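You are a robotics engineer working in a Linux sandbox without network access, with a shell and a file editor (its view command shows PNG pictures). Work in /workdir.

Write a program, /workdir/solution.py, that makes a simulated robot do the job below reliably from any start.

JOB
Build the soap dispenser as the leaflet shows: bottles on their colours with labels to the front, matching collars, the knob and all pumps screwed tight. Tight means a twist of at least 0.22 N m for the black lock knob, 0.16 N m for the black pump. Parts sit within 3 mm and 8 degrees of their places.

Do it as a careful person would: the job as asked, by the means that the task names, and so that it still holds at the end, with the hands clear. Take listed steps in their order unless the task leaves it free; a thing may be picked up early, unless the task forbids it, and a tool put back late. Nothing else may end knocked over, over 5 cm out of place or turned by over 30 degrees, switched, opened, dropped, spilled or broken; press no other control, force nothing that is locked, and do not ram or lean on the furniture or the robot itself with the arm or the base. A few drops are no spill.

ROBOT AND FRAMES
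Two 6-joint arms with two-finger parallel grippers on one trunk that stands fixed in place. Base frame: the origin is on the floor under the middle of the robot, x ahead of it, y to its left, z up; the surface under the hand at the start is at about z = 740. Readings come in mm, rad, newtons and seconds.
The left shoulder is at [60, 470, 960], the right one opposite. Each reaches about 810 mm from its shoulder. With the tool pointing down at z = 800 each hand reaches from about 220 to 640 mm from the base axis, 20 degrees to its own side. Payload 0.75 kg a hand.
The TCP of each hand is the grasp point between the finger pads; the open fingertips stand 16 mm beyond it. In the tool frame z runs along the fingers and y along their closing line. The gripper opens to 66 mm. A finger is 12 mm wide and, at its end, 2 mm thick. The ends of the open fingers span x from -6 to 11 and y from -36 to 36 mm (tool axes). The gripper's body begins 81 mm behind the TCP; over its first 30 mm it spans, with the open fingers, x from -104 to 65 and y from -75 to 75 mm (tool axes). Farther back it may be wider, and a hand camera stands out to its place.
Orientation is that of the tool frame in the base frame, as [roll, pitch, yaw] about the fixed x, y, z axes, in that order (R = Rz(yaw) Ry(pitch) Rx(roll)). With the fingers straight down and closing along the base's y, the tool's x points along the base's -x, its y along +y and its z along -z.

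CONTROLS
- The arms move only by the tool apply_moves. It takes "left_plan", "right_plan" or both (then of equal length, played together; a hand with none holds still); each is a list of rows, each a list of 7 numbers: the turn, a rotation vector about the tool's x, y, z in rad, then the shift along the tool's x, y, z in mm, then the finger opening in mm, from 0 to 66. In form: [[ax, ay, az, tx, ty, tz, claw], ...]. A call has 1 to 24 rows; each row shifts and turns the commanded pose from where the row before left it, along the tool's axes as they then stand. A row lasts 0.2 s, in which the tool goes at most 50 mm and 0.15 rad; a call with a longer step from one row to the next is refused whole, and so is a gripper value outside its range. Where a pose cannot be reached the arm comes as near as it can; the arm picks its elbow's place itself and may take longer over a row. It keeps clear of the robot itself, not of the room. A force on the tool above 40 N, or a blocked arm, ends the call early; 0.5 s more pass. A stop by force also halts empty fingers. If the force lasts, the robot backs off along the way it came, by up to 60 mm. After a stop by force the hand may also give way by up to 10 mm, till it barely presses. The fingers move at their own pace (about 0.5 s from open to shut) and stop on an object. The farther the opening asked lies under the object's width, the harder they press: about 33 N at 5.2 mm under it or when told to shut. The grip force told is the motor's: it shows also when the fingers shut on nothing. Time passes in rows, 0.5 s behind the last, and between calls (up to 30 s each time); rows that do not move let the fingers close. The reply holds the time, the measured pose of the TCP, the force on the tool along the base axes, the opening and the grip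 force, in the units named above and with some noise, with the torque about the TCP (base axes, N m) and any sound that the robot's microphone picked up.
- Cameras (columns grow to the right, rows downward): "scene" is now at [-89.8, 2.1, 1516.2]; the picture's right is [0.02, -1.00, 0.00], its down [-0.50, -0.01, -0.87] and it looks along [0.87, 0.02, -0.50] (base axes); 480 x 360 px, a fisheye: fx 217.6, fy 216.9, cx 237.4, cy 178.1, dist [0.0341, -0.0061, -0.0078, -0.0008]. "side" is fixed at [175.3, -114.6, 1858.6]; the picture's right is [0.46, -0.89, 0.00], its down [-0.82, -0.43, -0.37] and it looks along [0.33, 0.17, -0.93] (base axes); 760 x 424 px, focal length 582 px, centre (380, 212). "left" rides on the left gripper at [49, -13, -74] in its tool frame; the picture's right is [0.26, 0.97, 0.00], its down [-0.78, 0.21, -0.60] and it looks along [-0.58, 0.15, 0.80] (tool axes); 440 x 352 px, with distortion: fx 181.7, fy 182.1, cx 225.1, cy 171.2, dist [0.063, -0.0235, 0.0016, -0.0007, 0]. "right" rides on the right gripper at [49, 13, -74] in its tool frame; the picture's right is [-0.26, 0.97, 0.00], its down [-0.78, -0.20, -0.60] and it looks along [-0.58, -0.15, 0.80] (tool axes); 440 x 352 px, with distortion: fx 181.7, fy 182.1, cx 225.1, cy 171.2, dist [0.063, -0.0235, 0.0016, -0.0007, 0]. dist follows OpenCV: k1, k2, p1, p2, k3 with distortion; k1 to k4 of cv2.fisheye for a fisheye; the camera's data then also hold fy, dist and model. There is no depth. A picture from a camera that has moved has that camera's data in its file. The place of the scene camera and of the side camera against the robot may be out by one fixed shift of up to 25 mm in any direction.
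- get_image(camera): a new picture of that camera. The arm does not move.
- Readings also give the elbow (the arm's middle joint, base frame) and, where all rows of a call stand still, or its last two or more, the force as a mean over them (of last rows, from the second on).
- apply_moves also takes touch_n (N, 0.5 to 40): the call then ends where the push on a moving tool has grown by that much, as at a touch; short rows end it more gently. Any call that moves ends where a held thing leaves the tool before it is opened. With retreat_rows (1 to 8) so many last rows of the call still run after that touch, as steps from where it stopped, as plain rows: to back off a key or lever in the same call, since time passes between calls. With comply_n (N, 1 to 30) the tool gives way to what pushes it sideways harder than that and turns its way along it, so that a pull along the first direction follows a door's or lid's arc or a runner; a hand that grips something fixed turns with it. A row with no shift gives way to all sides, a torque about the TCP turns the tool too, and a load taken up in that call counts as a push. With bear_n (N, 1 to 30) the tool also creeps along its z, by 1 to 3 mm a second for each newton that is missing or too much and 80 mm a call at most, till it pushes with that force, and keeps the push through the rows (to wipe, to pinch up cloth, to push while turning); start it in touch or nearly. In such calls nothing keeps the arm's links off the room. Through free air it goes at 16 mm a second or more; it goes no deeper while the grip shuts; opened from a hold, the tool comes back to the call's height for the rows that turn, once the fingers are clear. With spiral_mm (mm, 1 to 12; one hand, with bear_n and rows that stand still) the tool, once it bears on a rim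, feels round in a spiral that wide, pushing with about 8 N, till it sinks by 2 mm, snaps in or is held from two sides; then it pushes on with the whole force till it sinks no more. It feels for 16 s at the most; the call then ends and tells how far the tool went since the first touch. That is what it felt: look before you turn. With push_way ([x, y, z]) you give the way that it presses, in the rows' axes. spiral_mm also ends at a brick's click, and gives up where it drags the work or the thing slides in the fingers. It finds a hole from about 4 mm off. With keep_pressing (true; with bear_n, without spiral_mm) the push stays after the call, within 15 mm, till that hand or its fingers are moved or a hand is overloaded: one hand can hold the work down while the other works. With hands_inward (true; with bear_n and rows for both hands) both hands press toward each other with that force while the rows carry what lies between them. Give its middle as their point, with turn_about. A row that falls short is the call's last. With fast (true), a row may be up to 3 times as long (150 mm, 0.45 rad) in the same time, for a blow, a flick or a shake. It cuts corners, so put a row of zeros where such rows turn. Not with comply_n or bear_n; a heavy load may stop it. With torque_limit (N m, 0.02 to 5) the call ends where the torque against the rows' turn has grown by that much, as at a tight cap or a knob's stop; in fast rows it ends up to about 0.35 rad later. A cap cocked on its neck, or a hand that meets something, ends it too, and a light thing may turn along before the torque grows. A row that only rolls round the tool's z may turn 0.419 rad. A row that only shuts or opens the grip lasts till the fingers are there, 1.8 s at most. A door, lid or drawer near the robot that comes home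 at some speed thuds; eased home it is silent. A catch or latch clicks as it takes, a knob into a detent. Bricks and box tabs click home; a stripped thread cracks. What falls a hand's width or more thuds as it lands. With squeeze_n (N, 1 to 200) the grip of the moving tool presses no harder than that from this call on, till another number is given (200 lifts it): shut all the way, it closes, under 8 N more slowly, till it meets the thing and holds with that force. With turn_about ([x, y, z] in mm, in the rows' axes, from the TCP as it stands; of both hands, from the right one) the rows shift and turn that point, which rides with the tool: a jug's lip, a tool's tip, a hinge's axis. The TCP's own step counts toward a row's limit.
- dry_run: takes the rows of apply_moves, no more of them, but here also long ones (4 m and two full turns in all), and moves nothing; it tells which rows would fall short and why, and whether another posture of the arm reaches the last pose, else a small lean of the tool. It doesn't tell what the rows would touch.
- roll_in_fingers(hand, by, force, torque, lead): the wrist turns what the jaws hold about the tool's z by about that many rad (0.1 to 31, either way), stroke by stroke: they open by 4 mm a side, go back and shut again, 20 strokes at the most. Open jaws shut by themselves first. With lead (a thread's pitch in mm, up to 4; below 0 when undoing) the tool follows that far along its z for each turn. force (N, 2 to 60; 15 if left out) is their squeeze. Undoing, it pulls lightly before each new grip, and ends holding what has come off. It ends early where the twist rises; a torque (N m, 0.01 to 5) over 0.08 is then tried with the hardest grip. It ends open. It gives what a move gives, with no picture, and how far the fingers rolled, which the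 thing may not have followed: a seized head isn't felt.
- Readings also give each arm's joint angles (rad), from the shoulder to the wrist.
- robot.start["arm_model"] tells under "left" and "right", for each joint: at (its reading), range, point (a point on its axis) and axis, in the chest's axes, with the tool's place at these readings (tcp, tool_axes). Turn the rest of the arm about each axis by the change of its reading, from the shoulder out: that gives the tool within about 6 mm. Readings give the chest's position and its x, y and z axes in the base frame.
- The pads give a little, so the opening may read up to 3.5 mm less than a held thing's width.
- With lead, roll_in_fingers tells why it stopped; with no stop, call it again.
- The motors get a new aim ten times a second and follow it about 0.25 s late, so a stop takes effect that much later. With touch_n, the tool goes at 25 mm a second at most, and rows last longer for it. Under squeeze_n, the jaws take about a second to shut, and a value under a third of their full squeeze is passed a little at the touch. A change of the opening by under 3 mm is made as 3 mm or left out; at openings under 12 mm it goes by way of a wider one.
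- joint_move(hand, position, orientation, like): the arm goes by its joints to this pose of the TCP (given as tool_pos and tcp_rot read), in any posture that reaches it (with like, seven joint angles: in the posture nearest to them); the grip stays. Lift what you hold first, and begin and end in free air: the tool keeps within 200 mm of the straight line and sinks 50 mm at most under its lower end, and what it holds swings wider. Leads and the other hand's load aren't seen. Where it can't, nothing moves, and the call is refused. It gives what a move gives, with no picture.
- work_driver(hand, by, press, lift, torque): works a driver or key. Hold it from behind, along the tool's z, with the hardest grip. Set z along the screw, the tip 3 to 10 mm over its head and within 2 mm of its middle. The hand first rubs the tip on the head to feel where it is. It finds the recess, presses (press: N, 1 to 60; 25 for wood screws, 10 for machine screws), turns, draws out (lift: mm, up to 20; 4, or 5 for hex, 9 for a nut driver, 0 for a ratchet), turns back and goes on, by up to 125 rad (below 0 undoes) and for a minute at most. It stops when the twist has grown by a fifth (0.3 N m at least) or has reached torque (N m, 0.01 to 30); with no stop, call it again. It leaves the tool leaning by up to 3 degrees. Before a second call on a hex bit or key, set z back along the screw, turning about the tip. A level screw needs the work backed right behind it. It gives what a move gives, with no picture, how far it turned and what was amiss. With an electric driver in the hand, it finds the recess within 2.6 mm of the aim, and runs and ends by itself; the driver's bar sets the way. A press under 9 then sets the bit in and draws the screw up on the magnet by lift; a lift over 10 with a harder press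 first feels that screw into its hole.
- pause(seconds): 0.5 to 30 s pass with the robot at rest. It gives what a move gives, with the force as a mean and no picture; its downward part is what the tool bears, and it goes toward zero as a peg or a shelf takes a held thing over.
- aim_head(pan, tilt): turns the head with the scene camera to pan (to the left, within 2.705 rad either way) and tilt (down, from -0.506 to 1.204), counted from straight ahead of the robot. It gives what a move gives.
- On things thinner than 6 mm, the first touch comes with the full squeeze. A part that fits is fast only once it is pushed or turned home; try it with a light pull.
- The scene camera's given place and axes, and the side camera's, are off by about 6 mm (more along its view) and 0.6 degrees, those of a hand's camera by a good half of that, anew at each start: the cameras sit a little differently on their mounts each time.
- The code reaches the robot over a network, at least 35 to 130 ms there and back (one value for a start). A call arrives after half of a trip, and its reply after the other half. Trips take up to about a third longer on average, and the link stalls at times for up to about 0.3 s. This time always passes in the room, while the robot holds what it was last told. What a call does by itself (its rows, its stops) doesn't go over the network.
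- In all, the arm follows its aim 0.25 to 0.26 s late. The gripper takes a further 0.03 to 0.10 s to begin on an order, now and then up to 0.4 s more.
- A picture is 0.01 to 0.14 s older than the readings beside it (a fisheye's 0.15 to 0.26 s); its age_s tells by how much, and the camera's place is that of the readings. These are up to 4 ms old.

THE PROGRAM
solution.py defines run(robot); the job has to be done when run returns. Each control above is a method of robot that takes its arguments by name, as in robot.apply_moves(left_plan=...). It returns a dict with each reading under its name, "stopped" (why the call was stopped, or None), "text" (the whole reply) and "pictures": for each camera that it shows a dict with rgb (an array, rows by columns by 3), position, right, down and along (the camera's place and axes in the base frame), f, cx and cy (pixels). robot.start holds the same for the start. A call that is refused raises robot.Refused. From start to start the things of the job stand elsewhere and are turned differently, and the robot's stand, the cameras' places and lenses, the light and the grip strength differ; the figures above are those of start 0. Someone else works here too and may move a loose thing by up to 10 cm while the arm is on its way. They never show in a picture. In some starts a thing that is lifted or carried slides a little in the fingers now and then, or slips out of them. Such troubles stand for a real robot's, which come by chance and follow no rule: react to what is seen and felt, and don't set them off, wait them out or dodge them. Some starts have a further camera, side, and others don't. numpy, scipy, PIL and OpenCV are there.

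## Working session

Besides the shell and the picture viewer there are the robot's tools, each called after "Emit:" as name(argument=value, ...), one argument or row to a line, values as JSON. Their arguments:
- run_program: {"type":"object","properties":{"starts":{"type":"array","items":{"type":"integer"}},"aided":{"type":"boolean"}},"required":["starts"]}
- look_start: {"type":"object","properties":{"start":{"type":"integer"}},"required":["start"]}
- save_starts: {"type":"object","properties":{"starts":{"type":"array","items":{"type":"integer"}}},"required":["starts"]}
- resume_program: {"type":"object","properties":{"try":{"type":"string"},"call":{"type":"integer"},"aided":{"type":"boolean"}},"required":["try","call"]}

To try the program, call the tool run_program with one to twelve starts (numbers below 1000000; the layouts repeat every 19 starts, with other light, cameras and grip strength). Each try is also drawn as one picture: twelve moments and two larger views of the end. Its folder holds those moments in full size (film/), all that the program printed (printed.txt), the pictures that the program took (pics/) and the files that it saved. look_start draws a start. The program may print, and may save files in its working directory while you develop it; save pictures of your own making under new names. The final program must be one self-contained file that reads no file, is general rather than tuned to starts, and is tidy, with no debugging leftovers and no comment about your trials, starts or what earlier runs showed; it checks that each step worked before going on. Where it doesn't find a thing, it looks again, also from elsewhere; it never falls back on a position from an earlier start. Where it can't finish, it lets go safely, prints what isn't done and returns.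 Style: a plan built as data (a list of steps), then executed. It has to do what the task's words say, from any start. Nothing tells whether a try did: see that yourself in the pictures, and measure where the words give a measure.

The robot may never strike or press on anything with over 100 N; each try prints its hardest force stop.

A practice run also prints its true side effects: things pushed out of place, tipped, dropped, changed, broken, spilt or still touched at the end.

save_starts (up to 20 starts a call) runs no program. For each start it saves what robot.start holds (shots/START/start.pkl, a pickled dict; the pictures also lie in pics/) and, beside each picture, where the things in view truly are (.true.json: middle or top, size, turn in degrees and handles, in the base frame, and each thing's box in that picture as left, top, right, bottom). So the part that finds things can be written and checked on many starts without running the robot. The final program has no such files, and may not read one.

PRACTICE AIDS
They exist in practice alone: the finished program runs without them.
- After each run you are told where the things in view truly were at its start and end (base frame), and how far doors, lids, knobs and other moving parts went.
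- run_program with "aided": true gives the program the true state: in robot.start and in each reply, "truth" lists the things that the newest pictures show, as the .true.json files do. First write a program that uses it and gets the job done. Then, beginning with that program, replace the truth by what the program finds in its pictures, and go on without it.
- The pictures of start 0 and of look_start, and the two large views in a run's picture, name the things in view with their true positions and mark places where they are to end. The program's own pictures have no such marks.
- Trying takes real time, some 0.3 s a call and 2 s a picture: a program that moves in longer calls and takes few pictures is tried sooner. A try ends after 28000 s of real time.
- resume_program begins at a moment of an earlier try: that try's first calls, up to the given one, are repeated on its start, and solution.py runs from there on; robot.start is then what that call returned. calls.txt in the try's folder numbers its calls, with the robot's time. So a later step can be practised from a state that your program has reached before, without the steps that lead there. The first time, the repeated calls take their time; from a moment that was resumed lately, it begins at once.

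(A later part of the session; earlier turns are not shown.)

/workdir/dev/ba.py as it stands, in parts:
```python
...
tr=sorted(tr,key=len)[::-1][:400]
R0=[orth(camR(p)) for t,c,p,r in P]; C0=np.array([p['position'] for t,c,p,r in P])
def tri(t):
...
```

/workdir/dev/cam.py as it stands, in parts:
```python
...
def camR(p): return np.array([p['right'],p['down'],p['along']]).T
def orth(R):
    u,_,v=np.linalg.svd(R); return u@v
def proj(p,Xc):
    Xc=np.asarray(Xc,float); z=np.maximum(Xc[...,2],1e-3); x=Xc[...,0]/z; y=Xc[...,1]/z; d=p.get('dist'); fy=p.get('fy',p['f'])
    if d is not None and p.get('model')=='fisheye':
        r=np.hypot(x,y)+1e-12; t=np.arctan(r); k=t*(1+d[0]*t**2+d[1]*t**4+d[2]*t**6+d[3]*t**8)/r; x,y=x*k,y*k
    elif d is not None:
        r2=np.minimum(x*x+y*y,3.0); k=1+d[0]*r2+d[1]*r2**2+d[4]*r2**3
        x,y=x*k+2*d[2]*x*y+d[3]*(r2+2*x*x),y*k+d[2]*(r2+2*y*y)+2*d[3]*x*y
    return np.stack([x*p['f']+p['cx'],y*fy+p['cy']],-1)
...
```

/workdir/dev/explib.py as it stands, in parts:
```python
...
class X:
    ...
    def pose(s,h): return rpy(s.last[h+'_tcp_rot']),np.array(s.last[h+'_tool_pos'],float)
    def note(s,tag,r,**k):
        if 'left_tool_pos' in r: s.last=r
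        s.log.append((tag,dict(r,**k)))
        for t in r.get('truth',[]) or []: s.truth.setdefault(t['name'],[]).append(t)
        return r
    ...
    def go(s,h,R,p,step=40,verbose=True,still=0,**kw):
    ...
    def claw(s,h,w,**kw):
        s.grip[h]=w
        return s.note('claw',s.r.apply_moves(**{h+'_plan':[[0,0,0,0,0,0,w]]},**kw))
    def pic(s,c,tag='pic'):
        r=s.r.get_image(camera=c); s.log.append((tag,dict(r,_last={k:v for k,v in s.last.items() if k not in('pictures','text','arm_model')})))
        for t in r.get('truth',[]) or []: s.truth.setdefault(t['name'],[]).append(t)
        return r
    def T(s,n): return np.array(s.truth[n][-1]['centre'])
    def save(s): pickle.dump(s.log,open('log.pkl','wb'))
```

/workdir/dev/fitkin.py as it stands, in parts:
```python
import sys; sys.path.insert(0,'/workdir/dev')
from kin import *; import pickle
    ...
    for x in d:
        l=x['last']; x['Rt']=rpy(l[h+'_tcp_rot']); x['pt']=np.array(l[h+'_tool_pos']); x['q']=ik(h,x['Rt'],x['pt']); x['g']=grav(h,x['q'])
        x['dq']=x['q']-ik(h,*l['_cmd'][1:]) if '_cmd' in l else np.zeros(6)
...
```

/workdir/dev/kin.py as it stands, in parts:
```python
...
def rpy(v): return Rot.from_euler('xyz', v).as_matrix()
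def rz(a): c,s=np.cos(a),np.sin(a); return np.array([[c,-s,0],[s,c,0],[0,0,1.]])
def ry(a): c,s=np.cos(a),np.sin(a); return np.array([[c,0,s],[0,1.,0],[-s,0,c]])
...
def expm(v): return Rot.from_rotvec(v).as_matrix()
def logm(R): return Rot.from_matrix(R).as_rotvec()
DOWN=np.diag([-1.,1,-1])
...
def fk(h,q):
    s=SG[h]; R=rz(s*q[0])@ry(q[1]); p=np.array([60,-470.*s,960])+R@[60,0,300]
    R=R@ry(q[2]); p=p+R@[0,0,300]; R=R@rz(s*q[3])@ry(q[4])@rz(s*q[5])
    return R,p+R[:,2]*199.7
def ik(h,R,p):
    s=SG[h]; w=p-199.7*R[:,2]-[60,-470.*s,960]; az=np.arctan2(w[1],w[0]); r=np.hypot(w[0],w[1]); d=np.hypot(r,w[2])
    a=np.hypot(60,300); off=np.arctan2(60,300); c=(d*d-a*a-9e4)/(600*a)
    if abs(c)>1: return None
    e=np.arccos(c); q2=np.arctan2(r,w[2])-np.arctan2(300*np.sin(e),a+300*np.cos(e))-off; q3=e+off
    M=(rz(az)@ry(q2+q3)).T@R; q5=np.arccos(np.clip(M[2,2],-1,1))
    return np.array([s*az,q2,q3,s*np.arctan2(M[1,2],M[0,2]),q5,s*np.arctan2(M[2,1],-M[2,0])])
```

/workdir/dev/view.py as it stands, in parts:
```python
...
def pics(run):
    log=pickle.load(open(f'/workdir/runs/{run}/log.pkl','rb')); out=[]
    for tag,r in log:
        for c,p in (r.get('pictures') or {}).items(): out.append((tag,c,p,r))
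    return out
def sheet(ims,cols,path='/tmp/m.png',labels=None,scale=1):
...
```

View /tmp/m.png

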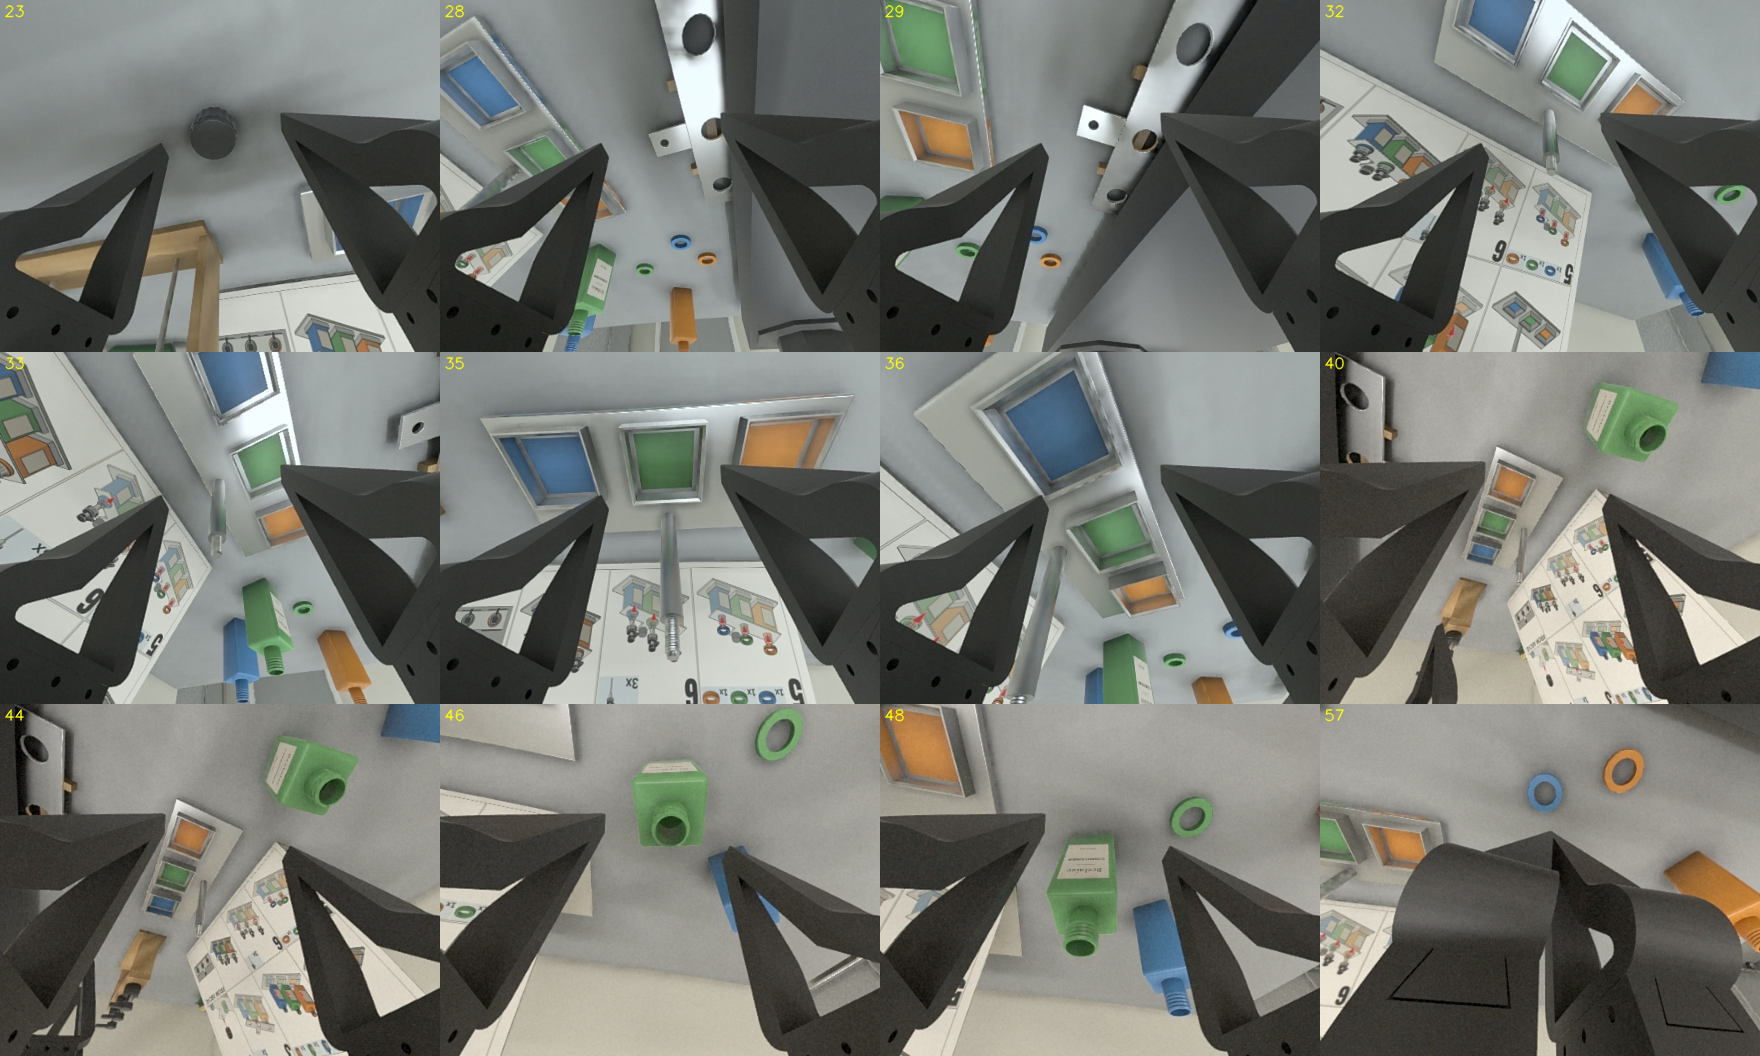

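```bash
cd /workdir; cat > dev/geo4.py <<'E'
import sys; sys.path.insert(0,'/workdir/dev')
from kin import *; from cam import *; from view import *
np.set_printoptions(precision=1,suppress=True,linewidth=200)
CAL={'left':([1.89,-0.12,0.34,-3.76,-0.91,-1.99],[-0.24,0.19,0.05,-6.34,-0.48,3.74]),'right':([1.12,-0.26,0.24,-1.67,-1.12,-1.09],[0.02,-0.29,-0.05,-3.34,1.54,0.41])}
def campose(e):
    t,h,p,r=e; l=r['_last']; Rt=rpy(l[h+'_tcp_rot']); pt=np.array(l[h+'_tool_pos']); o,c=map(np.array,CAL[h])
    R,pp=fk(h,ik(h,Rt,pt)+np.radians(o))
    return R@expm(np.radians(c[:3]))@Rt.T@orth(camR(p)), pp+R@(Rt.T@(p['position']-pt)+c[3:])
def crop(e,X,half,zoom,gamma=0.7):
    R,C=campose(e); u=proj(e[2],R.T@(np.array(X)-C)); x0,y0=int(u[0]-half[0]),int(u[1]-half[1])
    im=cv2.copyMakeBorder(e[2]['rgb'],300,300,300,300,0)[y0+300:y0+300+2*half[1],x0+300:x0+300+2*half[0]]
    im=cv2.resize((255*(im/255.)**gamma).astype(np.uint8),None,fx=zoom,fy=zoom,interpolation=cv2.INTER_CUBIC)
    for x in range(-(-x0//20)*20,x0+2*half[0],20): X_=int((x-x0+.5)*zoom); cv2.line(im,(X_,0),(X_,8),(255,255,0)); cv2.putText(im,str(x),(X_-10,20),0,.4,(255,255,0))
    for y in range(-(-y0//20)*20,y0+2*half[1],20): Y_=int((y-y0+.5)*zoom); cv2.line(im,(0,Y_),(8,Y_),(255,255,0)); cv2.putText(im,str(y),(10,Y_+4),0,.4,(255,255,0))
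    return im,(x0,y0,zoom)
def ortho(e,O,ax,ay,w,h,s=6,gamma=0.7):
    """picture resampled on the plane O+u*ax+v*ay, s px per mm, v up"""
    R,C=campose(e); u,v=np.meshgrid(np.arange(w[0],w[1],1/s),np.arange(h[1],h[0],-1/s))
    uv=proj(e[2],(np.array(O)+u[...,None]*np.array(ax)+v[...,None]*np.array(ay)-C)@R).astype(np.float32)
    im=cv2.remap((255*(e[2]['rgb']/255.)**gamma).astype(np.uint8),uv[...,0],uv[...,1],cv2.INTER_CUBIC)
    for x in range(-(-w[0]//10)*10,w[1],10): X_=int((x-w[0])*s); cv2.line(im,(X_,0),(X_,10),(255,255,0)); cv2.putText(im,str(x),(X_-10,22),0,.4,(255,255,0))
    for y in range(-(-h[0]//10)*10,h[1],10): Y_=int((h[1]-y)*s); cv2.line(im,(0,Y_),(10,Y_),(255,255,0)); cv2.putText(im,str(y),(12,Y_+4),0,.4,(255,255,0))
    return im
def side(e,O,w,h,s=6,gamma=0.7):
    R,C=campose(e); d=np.array(O)-C; ax=np.array([d[1],-d[0],0]); ax/=np.linalg.norm(ax); print('elev',np.degrees(np.arctan2(C[2]-O[2]-(h[0]+h[1])/2,np.hypot(d[0],d[1]))))
    return ortho(e,O,ax,[0,0,1],w,h,s,gamma)
E
python3 - <<'E'
import sys; sys.path.insert(0,'/workdir/dev')
from geo4 import *
P=pics('004_start4'); Rs=rz(np.radians(-85))
post=np.array([407,-18,740])+Rs@[0,38,0]
sheet([side(P[11],[419.5,-347,740],(-35,35),(0,160),6,.5),side(P[19],[419.5,-272,740],(-40,35),(0,160),6,.5),side(P[35],post,(-35,35),(-10,150)),side(P[49],[448,218,740],(-35,35),(-10,150))],4)
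E
```

```text
elev 27.868924387034088
elev 49.527195693869714
elev 40.59947234445462
elev 35.54038782255913
```

View /tmp/m.png

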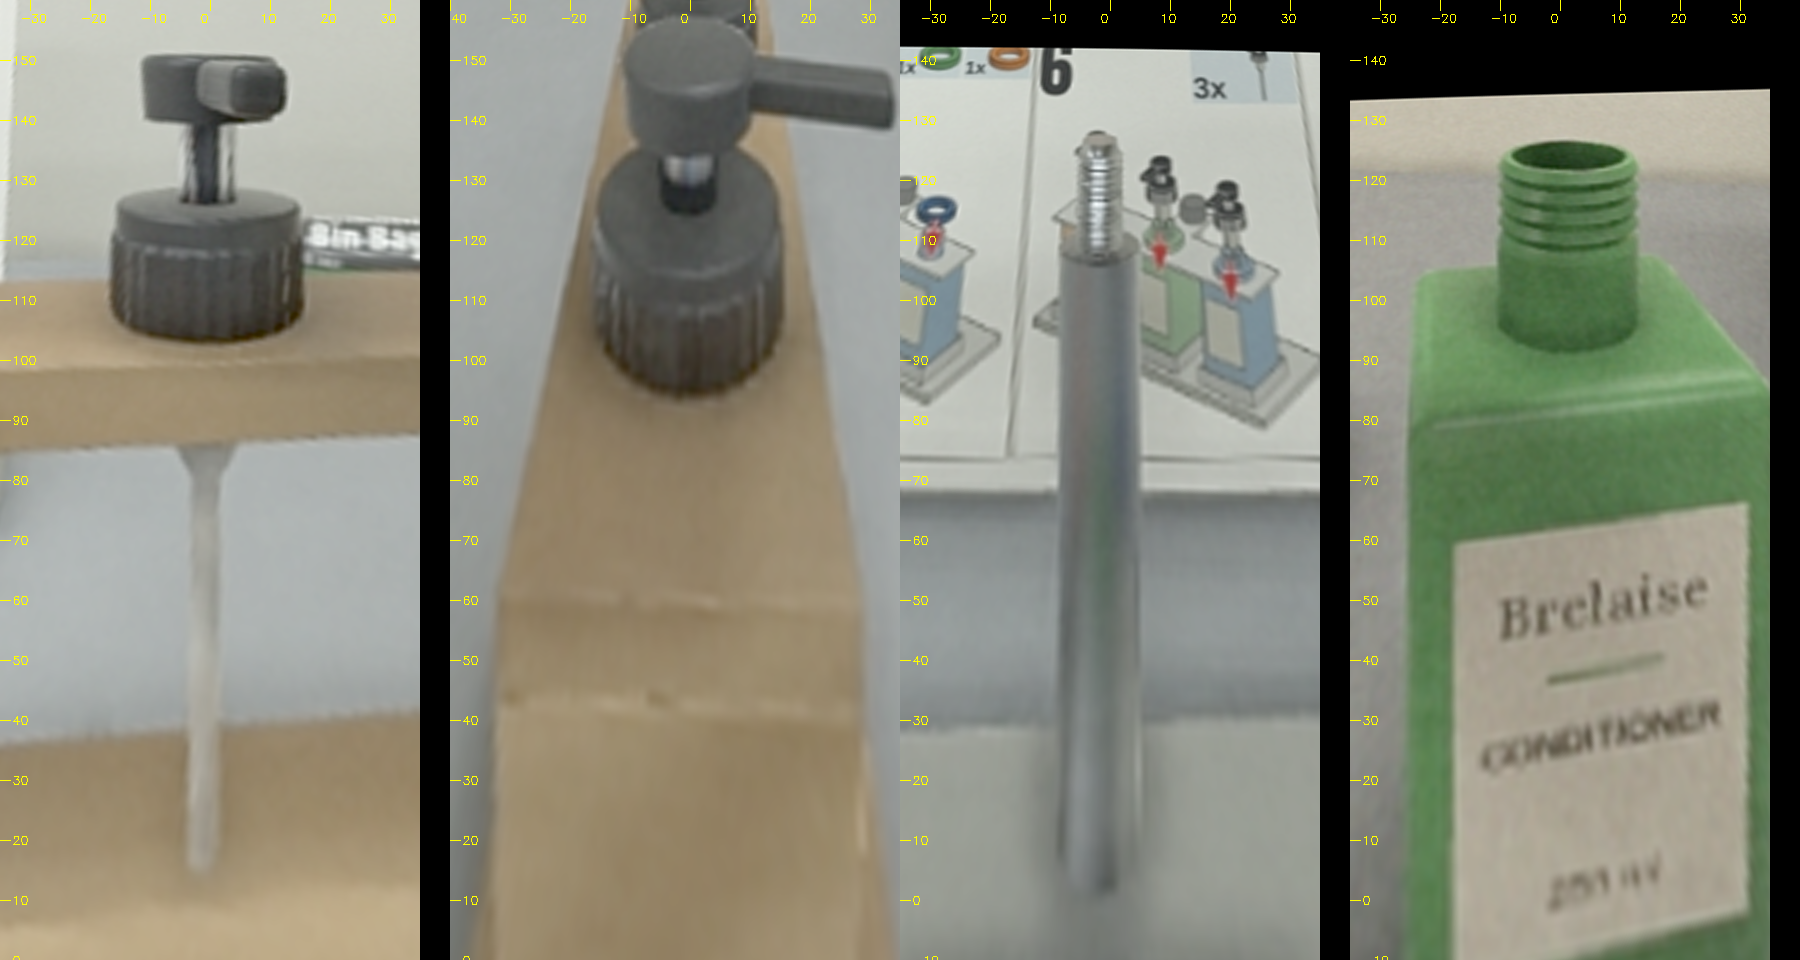

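```bash
cd /workdir; python3 - <<'E'
import sys; sys.path.insert(0,'/workdir/dev')
from geo4 import *
P=pics('004_start4'); Rs=rz(np.radians(-85)); Rl=rz(np.radians(-87))
a=ortho(P[35],[407,-18,748],Rs[:,0],Rs[:,1],(-140,140),(-62,62),4)
b=ortho(P[36],[407,-18,748],Rs[:,0],Rs[:,1],(-140,140),(-62,62),4)
c=ortho(P[28],[190.3,-9,758],Rl[:,0],Rl[:,1],(-140,140),(-40,84),4)
d=ortho(P[54],[274,221,749],[1,0,0],[0,1,0],(-30,30),(-31,31),8)
e=ortho(P[46],[448,218,867],[1,0,0],[0,1,0],(-30,30),(-31,31),8)
f=ortho(P[23],[300,-201,758],[1,0,0],[0,1,0],(-30,30),(-31,31),8)
cv2.imwrite('/tmp/m.png',np.hstack([np.vstack([a,b,c]),np.vstack([d,e,f])])[...,::-1])
E
```

```text
(no output)
```

View /tmp/m.png

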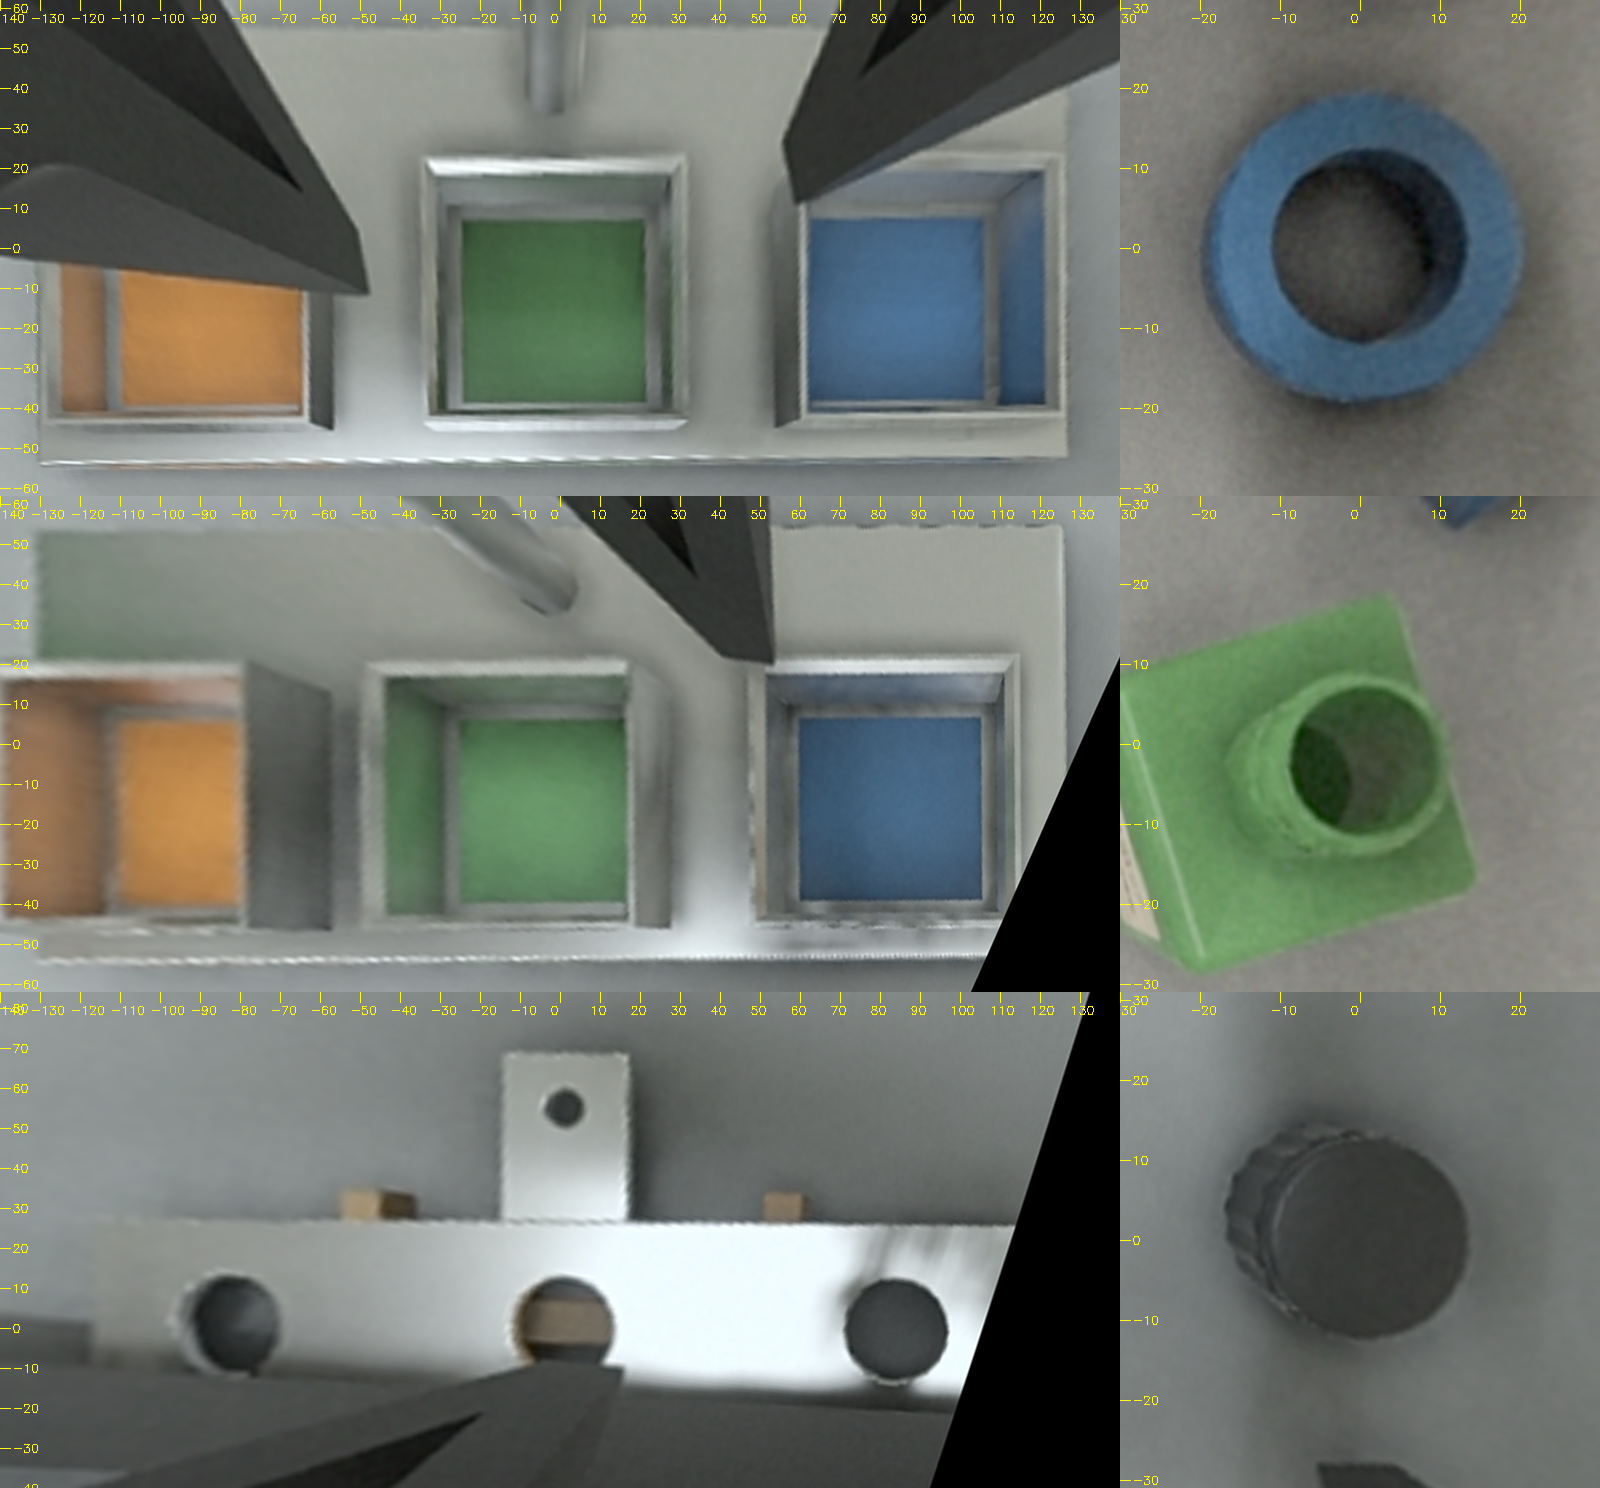

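```bash
cd /workdir; python3 - <<'E'
import sys; sys.path.insert(0,'/workdir/dev')
from geo4 import *
P=pics('004_start4')
ims=[]
for i in (26,27,29,30):
    e=P[i]; R,C=campose(e); im=cv2.resize((255*(e[2]['rgb']/255.)**.55).astype(np.uint8),None,fx=1.6,fy=1.6); print(C)
    for (x,z),col in(((180,780),(255,0,0)),((200,840),(0,255,0)),((170,740),(0,0,255))):
        X=np.array([[x,y,z] for y in range(-400,600,20)]); Xc=(X-C)@R; u=proj(e[2],Xc[Xc[:,2]>0.55*np.linalg.norm(Xc,axis=1)])*1.6
        for a in u: cv2.circle(im,(int(a[0]),int(a[1])),2,col,-1)
    ims.append(im)
sheet(ims,2)
E
```

```text
[ 253.6  -91.9 1004.6]
[ 216.6 -105.1  998.4]
[259.3 -77.  926.8]
[260.6 -74.  994. ]
```

View /tmp/m.png

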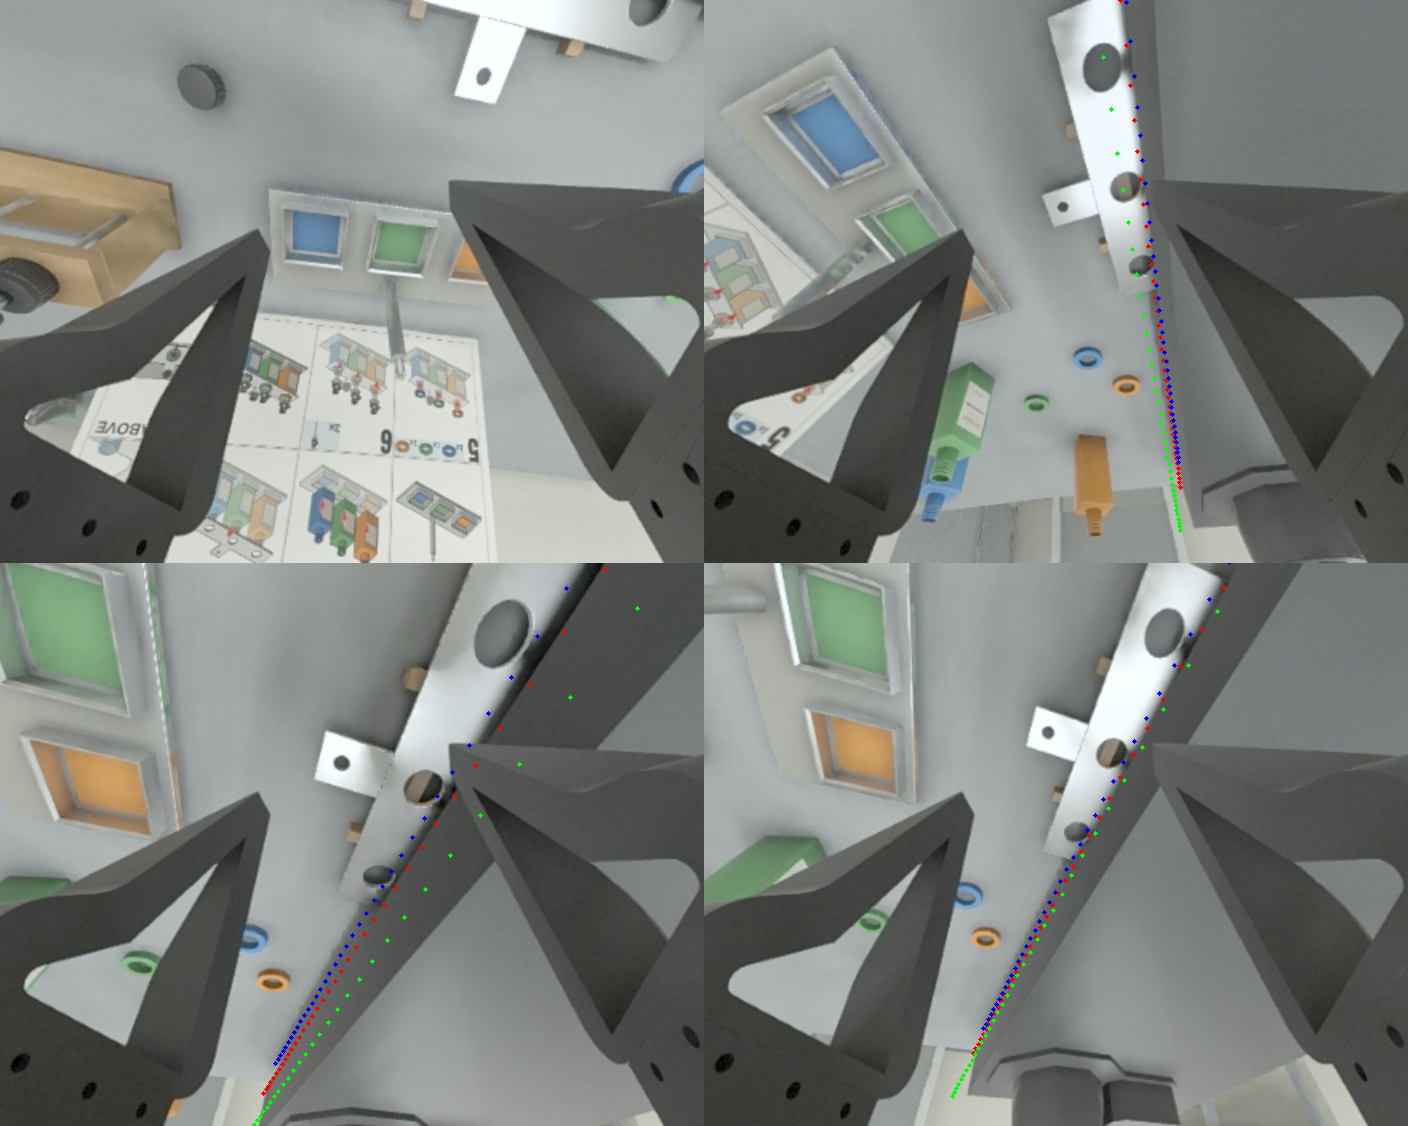

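```bash
cd /workdir; cat >> dev/explib.py <<'E'
OFF={'left':np.radians([1.89,-0.12,0.34,-3.76,-0.91,-1.99]),'right':np.radians([1.12,-0.26,0.24,-1.67,-1.12,-1.09])}
class Y(X):
    def true(s,h): return fk(h,ik(h,*s.pose(h))+OFF[h])
    def to(s,h,R,p,n=1,**kw):
        R2,p2=fk(h,ik(h,R,np.array(p,float))-OFF[h]); r=s.go(h,R2,p2,verbose=False,**kw)
        for i in range(n-1):
            Rm,pm=s.pose(h)
            if np.linalg.norm(pm-p2)<0.8: break
            Rc,pc=s.cmd[h]; r=s.go(h,expm(0.7*logm(R2@Rm.T))@Rc,pc+0.8*(p2-pm),verbose=False)
        return r
    def by(s,h,d,**kw):
        Rc,pc=s.cmd[h]; return s.go(h,Rc,pc+d,verbose=False,**kw)
    def raw(s,h,rows,**kw):
        r=s.note('raw',s.r.apply_moves(**{h+'_plan':rows},**kw)); s.say(r); s.cmd[h]=s.pose(h); return r
    def say(s,r):
        print('   ',' | '.join(l for l in r['text'].split('\n') if not l.startswith(('left_','right_','t:','chest','head','left joints','right joints'))))
    def st(s,h,tag=''):
        r=s.last; print(tag,s.true(h)[1],'F',r[h+'_wrist_force'],'M',r[h+'_moment'],'w',r[h+'_grip_width'],r[h+'_finger_force'])
    def tell(s,cam,*names):
        r=s.pic(cam)
        for t in r['truth']:
            if any(n in t['name'] for n in names): print('  TRUTH',t['name'],t['centre'],t['yaw'],t['tilt'],t['foot_top_z'],{a:b for a,b in t.items() if a not in('name','centre','size','yaw','tilt','foot_top_z','box')} or '')
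E
cat > dev/e4.py <<'E'
def run(robot):
    x=Y(robot)
    try:
        x.go('left',DOWN,[280,400,1060],verbose=False); x.note('head',robot.aim_head(pan=0,tilt=0.9))
        h='right'; post=np.array([407,-18,0])+rz(np.radians(-85))@[0,40,0]
        R=rz(0.8)@ry(-0.15)@DOWN
        x.to(h,R,post+[0,0,920],n=3); x.to(h,R,post+[0,0,825],n=4); x.st(h,'at post'); x.claw(h,0); x.st(h,'shut'); x.tell('right','stand')
        for i in range(4): x.by(h,[0,0,6],still=3); x.st(h,'lift')
        x.tell('scene','stand')
        x.by(h,[0,0,-20],still=3); x.st(h,'down')
        for i in range(4): x.by(h,[-15,-20,0],step=5); x.st(h,'drag')
        x.tell('scene','stand')
        Rc,pc=x.cmd[h]; x.go(h,rz(0.7)@Rc,pc,verbose=False); x.st(h,'turn'); x.tell('scene','stand')
        x.claw(h,66); x.by(h,[0,0,100]); x.tell('right','stand')
        h='left'; B=np.array([448,218,0]); R=rz(np.radians(17))@DOWN
        x.to(h,R,B+[0,0,920],n=3); x.to(h,R,B+[0,0,860],n=4,still=3); x.st(h,'at neck'); x.claw(h,0); x.st(h,'shut');  x.tell('left','green cond')
        x.by(h,[0,0,40],still=3); x.st(h,'lift'); x.tell('left','green cond')
        x.by(h,[0,0,-30],still=3); x.st(h,'lower')
        x.raw(h,[[0,0,0,0,0,10,0]]*3,touch_n=4); x.st(h,'touch'); x.claw(h,66); x.by(h,[0,0,60]); x.tell('left','green cond')
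    finally: x.save()
E
cat dev/kin.py dev/explib.py dev/e4.py > solution.py
```

```text
(no output)
```

Emit:
run_program(
  starts=[4],
  aided=true,
)

```text
start 4: the program ran to its end; ended at 43 s after 43 calls; force stops 0; side effects: none; picture: runs/005_start4/film.png
truly, at the start (base frame, mm): dispenser stand middle [407.0, -18.0, 804.0], turned -85.0 degrees; orange shampoo bottle middle [326.0, 457.0, 803.0], turned -117.0 degrees; green conditioner bottle middle [448.0, 218.0, 803.0], turned -73.0 degrees; blue shower gel bottle middle [528.0, 333.0, 803.0], turned 129.0 degrees; lock plate middle [212.0, -8.0, 756.0], turned -87.0 degrees; orange collar middle [233.0, 296.0, 744.0], turned -79.0 degrees; green collar middle [377.0, 307.0, 744.0], turned -64.0 degrees; blue collar middle [274.0, 221.0, 744.0], turned -116.0 degrees; black lock knob middle [300.0, -201.0, 749.0], turned -97.0 degrees; black pump middle [411.0, -274.0, 823.0], turned -100.0 degrees; black pump middle [411.0, -348.0, 823.0], turned -84.0 degrees; black pump middle [411.0, -421.0, 823.0], turned -76.0 degrees; oak plate rest middle [190.0, -9.0, 747.0], turned -87.0 degrees; leaflet middle [619.0, -77.0, 873.0], turned -87.0 degrees; oak pump rack middle [420.0, -347.0, 794.0], turned -90.0 degrees
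truly, at the end (base frame, mm): dispenser stand middle [405.0, -22.0, 804.0], turned -86.0 degrees; orange shampoo bottle middle [326.0, 457.0, 803.0], turned -117.0 degrees; green conditioner bottle middle [451.0, 220.0, 803.0], turned -73.0 degrees; blue shower gel bottle middle [528.0, 333.0, 803.0], turned 129.0 degrees; lock plate middle [212.0, -8.0, 756.0], turned -87.0 degrees; orange collar middle [233.0, 296.0, 744.0], turned -79.0 degrees; green collar middle [377.0, 307.0, 744.0], turned -64.0 degrees; blue collar middle [274.0, 221.0, 744.0], turned -116.0 degrees; black lock knob middle [300.0, -201.0, 749.0], turned -97.0 degrees; black pump middle [411.0, -274.0, 823.0], turned -100.0 degrees; black pump middle [411.0, -348.0, 823.0], turned -84.0 degrees; black pump middle [411.0, -421.0, 823.0], turned -76.0 degrees; leaflet middle [619.0, -77.0, 873.0], turned -87.0 degrees; oak plate rest middle [190.0, -9.0, 747.0], turned -87.0 degrees; oak pump rack middle [420.0, -347.0, 794.0], turned -90.0 degrees
at post [445.61 -16.33 821.05] F [-4.3, -5.2, -0.3] M [0.12, -0.06, -0.01] w 65.9 0.1
shut [443.37 -14.14 821.05] F [-3.3, -4.1, 0.2] M [0.16, 0.08, 0.09] w 13.7 23.9
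  TRUTH dispenser stand [408.0, -18.0, 804.0] -85.0 0 [740.0, 868.0] 
lift [443.18 -14.25 821.24] F [-1.7, -1.8, -6.6] M [0.17, -0.16, 0.05] w 13.7 24.1
lift [441.05 -15.9  823.09] F [-6.7, -7.4, -9.5] M [0.1, -0.16, 0.04] w 13.7 23.8
lift [439.19 -16.14 825.65] F [-8.6, -9.3, -11.8] M [0.04, -0.26, 0.03] w 14.0 24.1
lift [438.11 -16.37 826.62] F [-6.4, -6.6, -12.5] M [0.0, -0.32, 0.03] w 14.0 24.4
  TRUTH dispenser stand [403.0, -20.0, 807.0] -85.0 3 [740.0, 874.0] 
down [442.55 -16.08 821.79] F [-0.6, 0.0, 3.1] M [-0.18, 0.17, 0.05] w 13.7 24.2
STOP stopped in row 5 (right hand): the held thing left the tool; the commanded pose is now the measured one ["right joints allow a turn about the tool's z of: [2.967, -3.142]", 'stopped in row 5 (right hand): the held thing left the tool; the commanded pose is now the measured one']
drag [427.67 -35.4  814.92] F [-1.0, -0.5, -0.4] M [0.04, 0.02, 0.0] w 0.0 16.8
drag [411.35 -55.03 805.89] F [8.0, 9.0, -2.3] M [-0.1, 0.09, -0.01] w 0.0 16.9
drag [395.58 -73.95 806.84] F [7.0, 7.9, -3.6] M [-0.14, 0.07, 0.01] w 0.0 17.1
drag [380.25 -94.67 806.87] F [6.4, 6.5, -3.1] M [-0.14, 0.06, 0.02] w 0.0 17.7
  TRUTH dispenser stand [405.0, -22.0, 804.0] -86.0 0 [740.0, 868.0] 
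turn [381.08 -96.38 814.36] F [-3.6, -3.6, 0.1] M [0.06, -0.12, 0.04] w 0.0 17.1
  TRUTH dispenser stand [405.0, -22.0, 804.0] -86.0 0 [740.0, 868.0] 
  TRUTH dispenser stand [405.0, -22.0, 804.0] -86.0 0 [740.0, 868.0] 
at neck [448.22 217.49 859.23] F [-0.6, 0.3, 1.5] M [-0.06, -0.09, 0.03] w 65.9 0.0
shut [448.53 218.07 859.05] F [2.8, -3.0, 6.4] M [0.27, 0.13, -0.05] w 23.0 24.1
  TRUTH green conditioner bottle [448.0, 218.0, 804.0] -73.0 0 [740.0, 867.0] 
lift [446.22 223.74 885.1 ] F [-0.3, -0.2, -5.3] M [-0.14, -0.07, 0.05] w 23.0 24.0
  TRUTH green conditioner bottle [444.0, 225.0, 830.0] -72.0 2 [765.0, 894.0] 
lower [452.17 220.25 870.63] F [0.0, -0.6, 2.4] M [0.1, 0.14, 0.0] w 23.0 24.0
    stopped in row 3 (left hand): the force on the tool changed by as much as was asked; the commanded pose now lies on the row's line, as far along as the tool got
touch [451.83 219.8  858.77] F [-0.6, 0.3, -0.7] M [-0.17, -0.2, 0.04] w 23.0 24.4
  TRUTH green conditioner bottle [451.0, 220.0, 803.0] -73.0 0 [740.0, 867.0]
```

```bash
cd /workdir; head -20 runs/005_start4/printed.txt
```

```text
at post [445.61 -16.33 821.05] F [-4.3, -5.2, -0.3] M [0.12, -0.06, -0.01] w 65.9 0.1
shut [443.37 -14.14 821.05] F [-3.3, -4.1, 0.2] M [0.16, 0.08, 0.09] w 13.7 23.9
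  TRUTH dispenser stand [408.0, -18.0, 804.0] -85.0 0 [740.0, 868.0] 
lift [443.18 -14.25 821.24] F [-1.7, -1.8, -6.6] M [0.17, -0.16, 0.05] w 13.7 24.1
lift [441.05 -15.9  823.09] F [-6.7, -7.4, -9.5] M [0.1, -0.16, 0.04] w 13.7 23.8
lift [439.19 -16.14 825.65] F [-8.6, -9.3, -11.8] M [0.04, -0.26, 0.03] w 14.0 24.1
lift [438.11 -16.37 826.62] F [-6.4, -6.6, -12.5] M [0.0, -0.32, 0.03] w 14.0 24.4
  TRUTH dispenser stand [403.0, -20.0, 807.0] -85.0 3 [740.0, 874.0] 
down [442.55 -16.08 821.79] F [-0.6, 0.0, 3.1] M [-0.18, 0.17, 0.05] w 13.7 24.2
STOP stopped in row 5 (right hand): the held thing left the tool; the commanded pose is now the measured one ["right joints allow a turn about the tool's z of: [2.967, -3.142]", 'stopped in row 5 (right hand): the held thing left the tool; the commanded pose is now the measured one']
drag [427.67 -35.4  814.92] F [-1.0, -0.5, -0.4] M [0.04, 0.02, 0.0] w 0.0 16.8
drag [411.35 -55.03 805.89] F [8.0, 9.0, -2.3] M [-0.1, 0.09, -0.01] w 0.0 16.9
drag [395.58 -73.95 806.84] F [7.0, 7.9, -3.6] M [-0.14, 0.07, 0.01] w 0.0 17.1
drag [380.25 -94.67 806.87] F [6.4, 6.5, -3.1] M [-0.14, 0.06, 0.02] w 0.0 17.7
  TRUTH dispenser stand [405.0, -22.0, 804.0] -86.0 0 [740.0, 868.0] 
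turn [381.08 -96.38 814.36] F [-3.6, -3.6, 0.1] M [0.06, -0.12, 0.04] w 0.0 17.1
  TRUTH dispenser stand [405.0, -22.0, 804.0] -86.0 0 [740.0, 868.0] 
  TRUTH dispenser stand [405.0, -22.0, 804.0] -86.0 0 [740.0, 868.0] 
at neck [448.22 217.49 859.23] F [-0.6, 0.3, 1.5] M [-0.06, -0.09, 0.03] w 65.9 0.0
shut [448.53 218.07 859.05] F [2.8, -3.0, 6.4] M [0.27, 0.13, -0.05] w 23.0 24.1
```

```bash
cd /workdir; cat > dev/e5.py <<'E'
def run(robot):
    x=Y(robot)
    try:
        x.go('left',DOWN,[280,400,1060],verbose=False); x.note('head',robot.aim_head(pan=0,tilt=0.9))
        h='right'; post=np.array([407,-18,0])+rz(np.radians(-85))@[0,40,0]
        R=rz(np.pi-0.8)@DOWN; d=R[:,1]*np.sign(-R[0,1]); print(d)
        x.to(h,R,post+[0,0,910],n=3); x.to(h,R,post+[0,0,812],n=4); x.claw(h,0); x.st(h,'shut'); x.tell('right','stand')
        for i in range(4): x.by(h,d*30,step=5); x.st(h,'drag'); x.tell('scene','stand')
        x.by(h,-d*15,step=5); x.st(h,'relax')
        x.claw(h,66); x.by(h,[0,0,100]); x.tell('right','stand')
    finally: x.save()
E
cat dev/kin.py dev/explib.py dev/e5.py > solution.py
```

```text
(no output)
```

Emit:
run_program(
  starts=[4],
  aided=true,
)

```text
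start 4: the program crashed; ended at 3 s after 2 calls; force stops 0; side effects: none; picture: runs/006_start4/film.png
truly, at the start (base frame, mm): dispenser stand middle [407.0, -18.0, 804.0], turned -85.0 degrees; orange shampoo bottle middle [326.0, 457.0, 803.0], turned -117.0 degrees; green conditioner bottle middle [448.0, 218.0, 803.0], turned -73.0 degrees; blue shower gel bottle middle [528.0, 333.0, 803.0], turned 129.0 degrees; lock plate middle [212.0, -8.0, 756.0], turned -87.0 degrees; orange collar middle [233.0, 296.0, 744.0], turned -79.0 degrees; green collar middle [377.0, 307.0, 744.0], turned -64.0 degrees; blue collar middle [274.0, 221.0, 744.0], turned -116.0 degrees; black lock knob middle [300.0, -201.0, 749.0], turned -97.0 degrees; black pump middle [411.0, -274.0, 823.0], turned -100.0 degrees; black pump middle [411.0, -348.0, 823.0], turned -84.0 degrees; black pump middle [411.0, -421.0, 823.0], turned -76.0 degrees; oak plate rest middle [190.0, -9.0, 747.0], turned -87.0 degrees; leaflet middle [619.0, -77.0, 873.0], turned -87.0 degrees; oak pump rack middle [420.0, -347.0, 794.0], turned -90.0 degrees
truly, at the end (base frame, mm): dispenser stand middle [407.0, -18.0, 804.0], turned -85.0 degrees; orange shampoo bottle middle [326.0, 457.0, 803.0], turned -117.0 degrees; green conditioner bottle middle [448.0, 218.0, 803.0], turned -73.0 degrees; blue shower gel bottle middle [528.0, 333.0, 803.0], turned 129.0 degrees; lock plate middle [212.0, -8.0, 756.0], turned -87.0 degrees; orange collar middle [233.0, 296.0, 744.0], turned -79.0 degrees; green collar middle [377.0, 307.0, 744.0], turned -64.0 degrees; blue collar middle [274.0, 221.0, 744.0], turned -116.0 degrees; black lock knob middle [300.0, -201.0, 749.0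], turned -97.0 degrees; black pump middle [411.0, -274.0, 823.0], turned -100.0 degrees; black pump middle [411.0, -348.0, 823.0], turned -84.0 degrees; black pump middle [411.0, -421.0, 823.0], turned -76.0 degrees; oak plate rest middle [190.0, -9.0, 747.0], turned -87.0 degrees; leaflet middle [619.0, -77.0, 873.0], turned -87.0 degrees; oak pump rack middle [420.0, -347.0, 794.0], turned -90.0 degrees
[-0.72 -0.7   0.  ]
Traceback (most recent call last):
  File "solution.py", line 93, in run
    x.to(h,R,post+[0,0,910],n=3); x.to(h,R,post+[0,0,812],n=4); x.claw(h,0); x.st(h,'shut'); x.tell('right','stand')
    ~~~~^^^^^^^^^^^^^^^^^^^^^^^^
  File "solution.py", line 69, in to
    R2,p2=fk(h,ik(h,R,np.array(p,float))-OFF[h]); r=s.go(h,R2,p2,verbose=False,**kw)
               ~~~~~~~~~~~~~~~~~~~~~~~~~^~~~~~~
TypeError: unsupported operand type(s) for -: 'NoneType' and 'float'
```

```bash
cd /workdir; sed -i 's/R=rz(np.pi-0.8)@DOWN; d=R\[:,1\]\*np.sign(-R\[0,1\]); print(d)/R=rz(0.8)@ry(-0.15)@rz(np.pi\/2)@DOWN; d=np.array([-.7,-.7,0])/' dev/e5.py; cat dev/kin.py dev/explib.py dev/e5.py > solution.py
```

```text
(no output)
```

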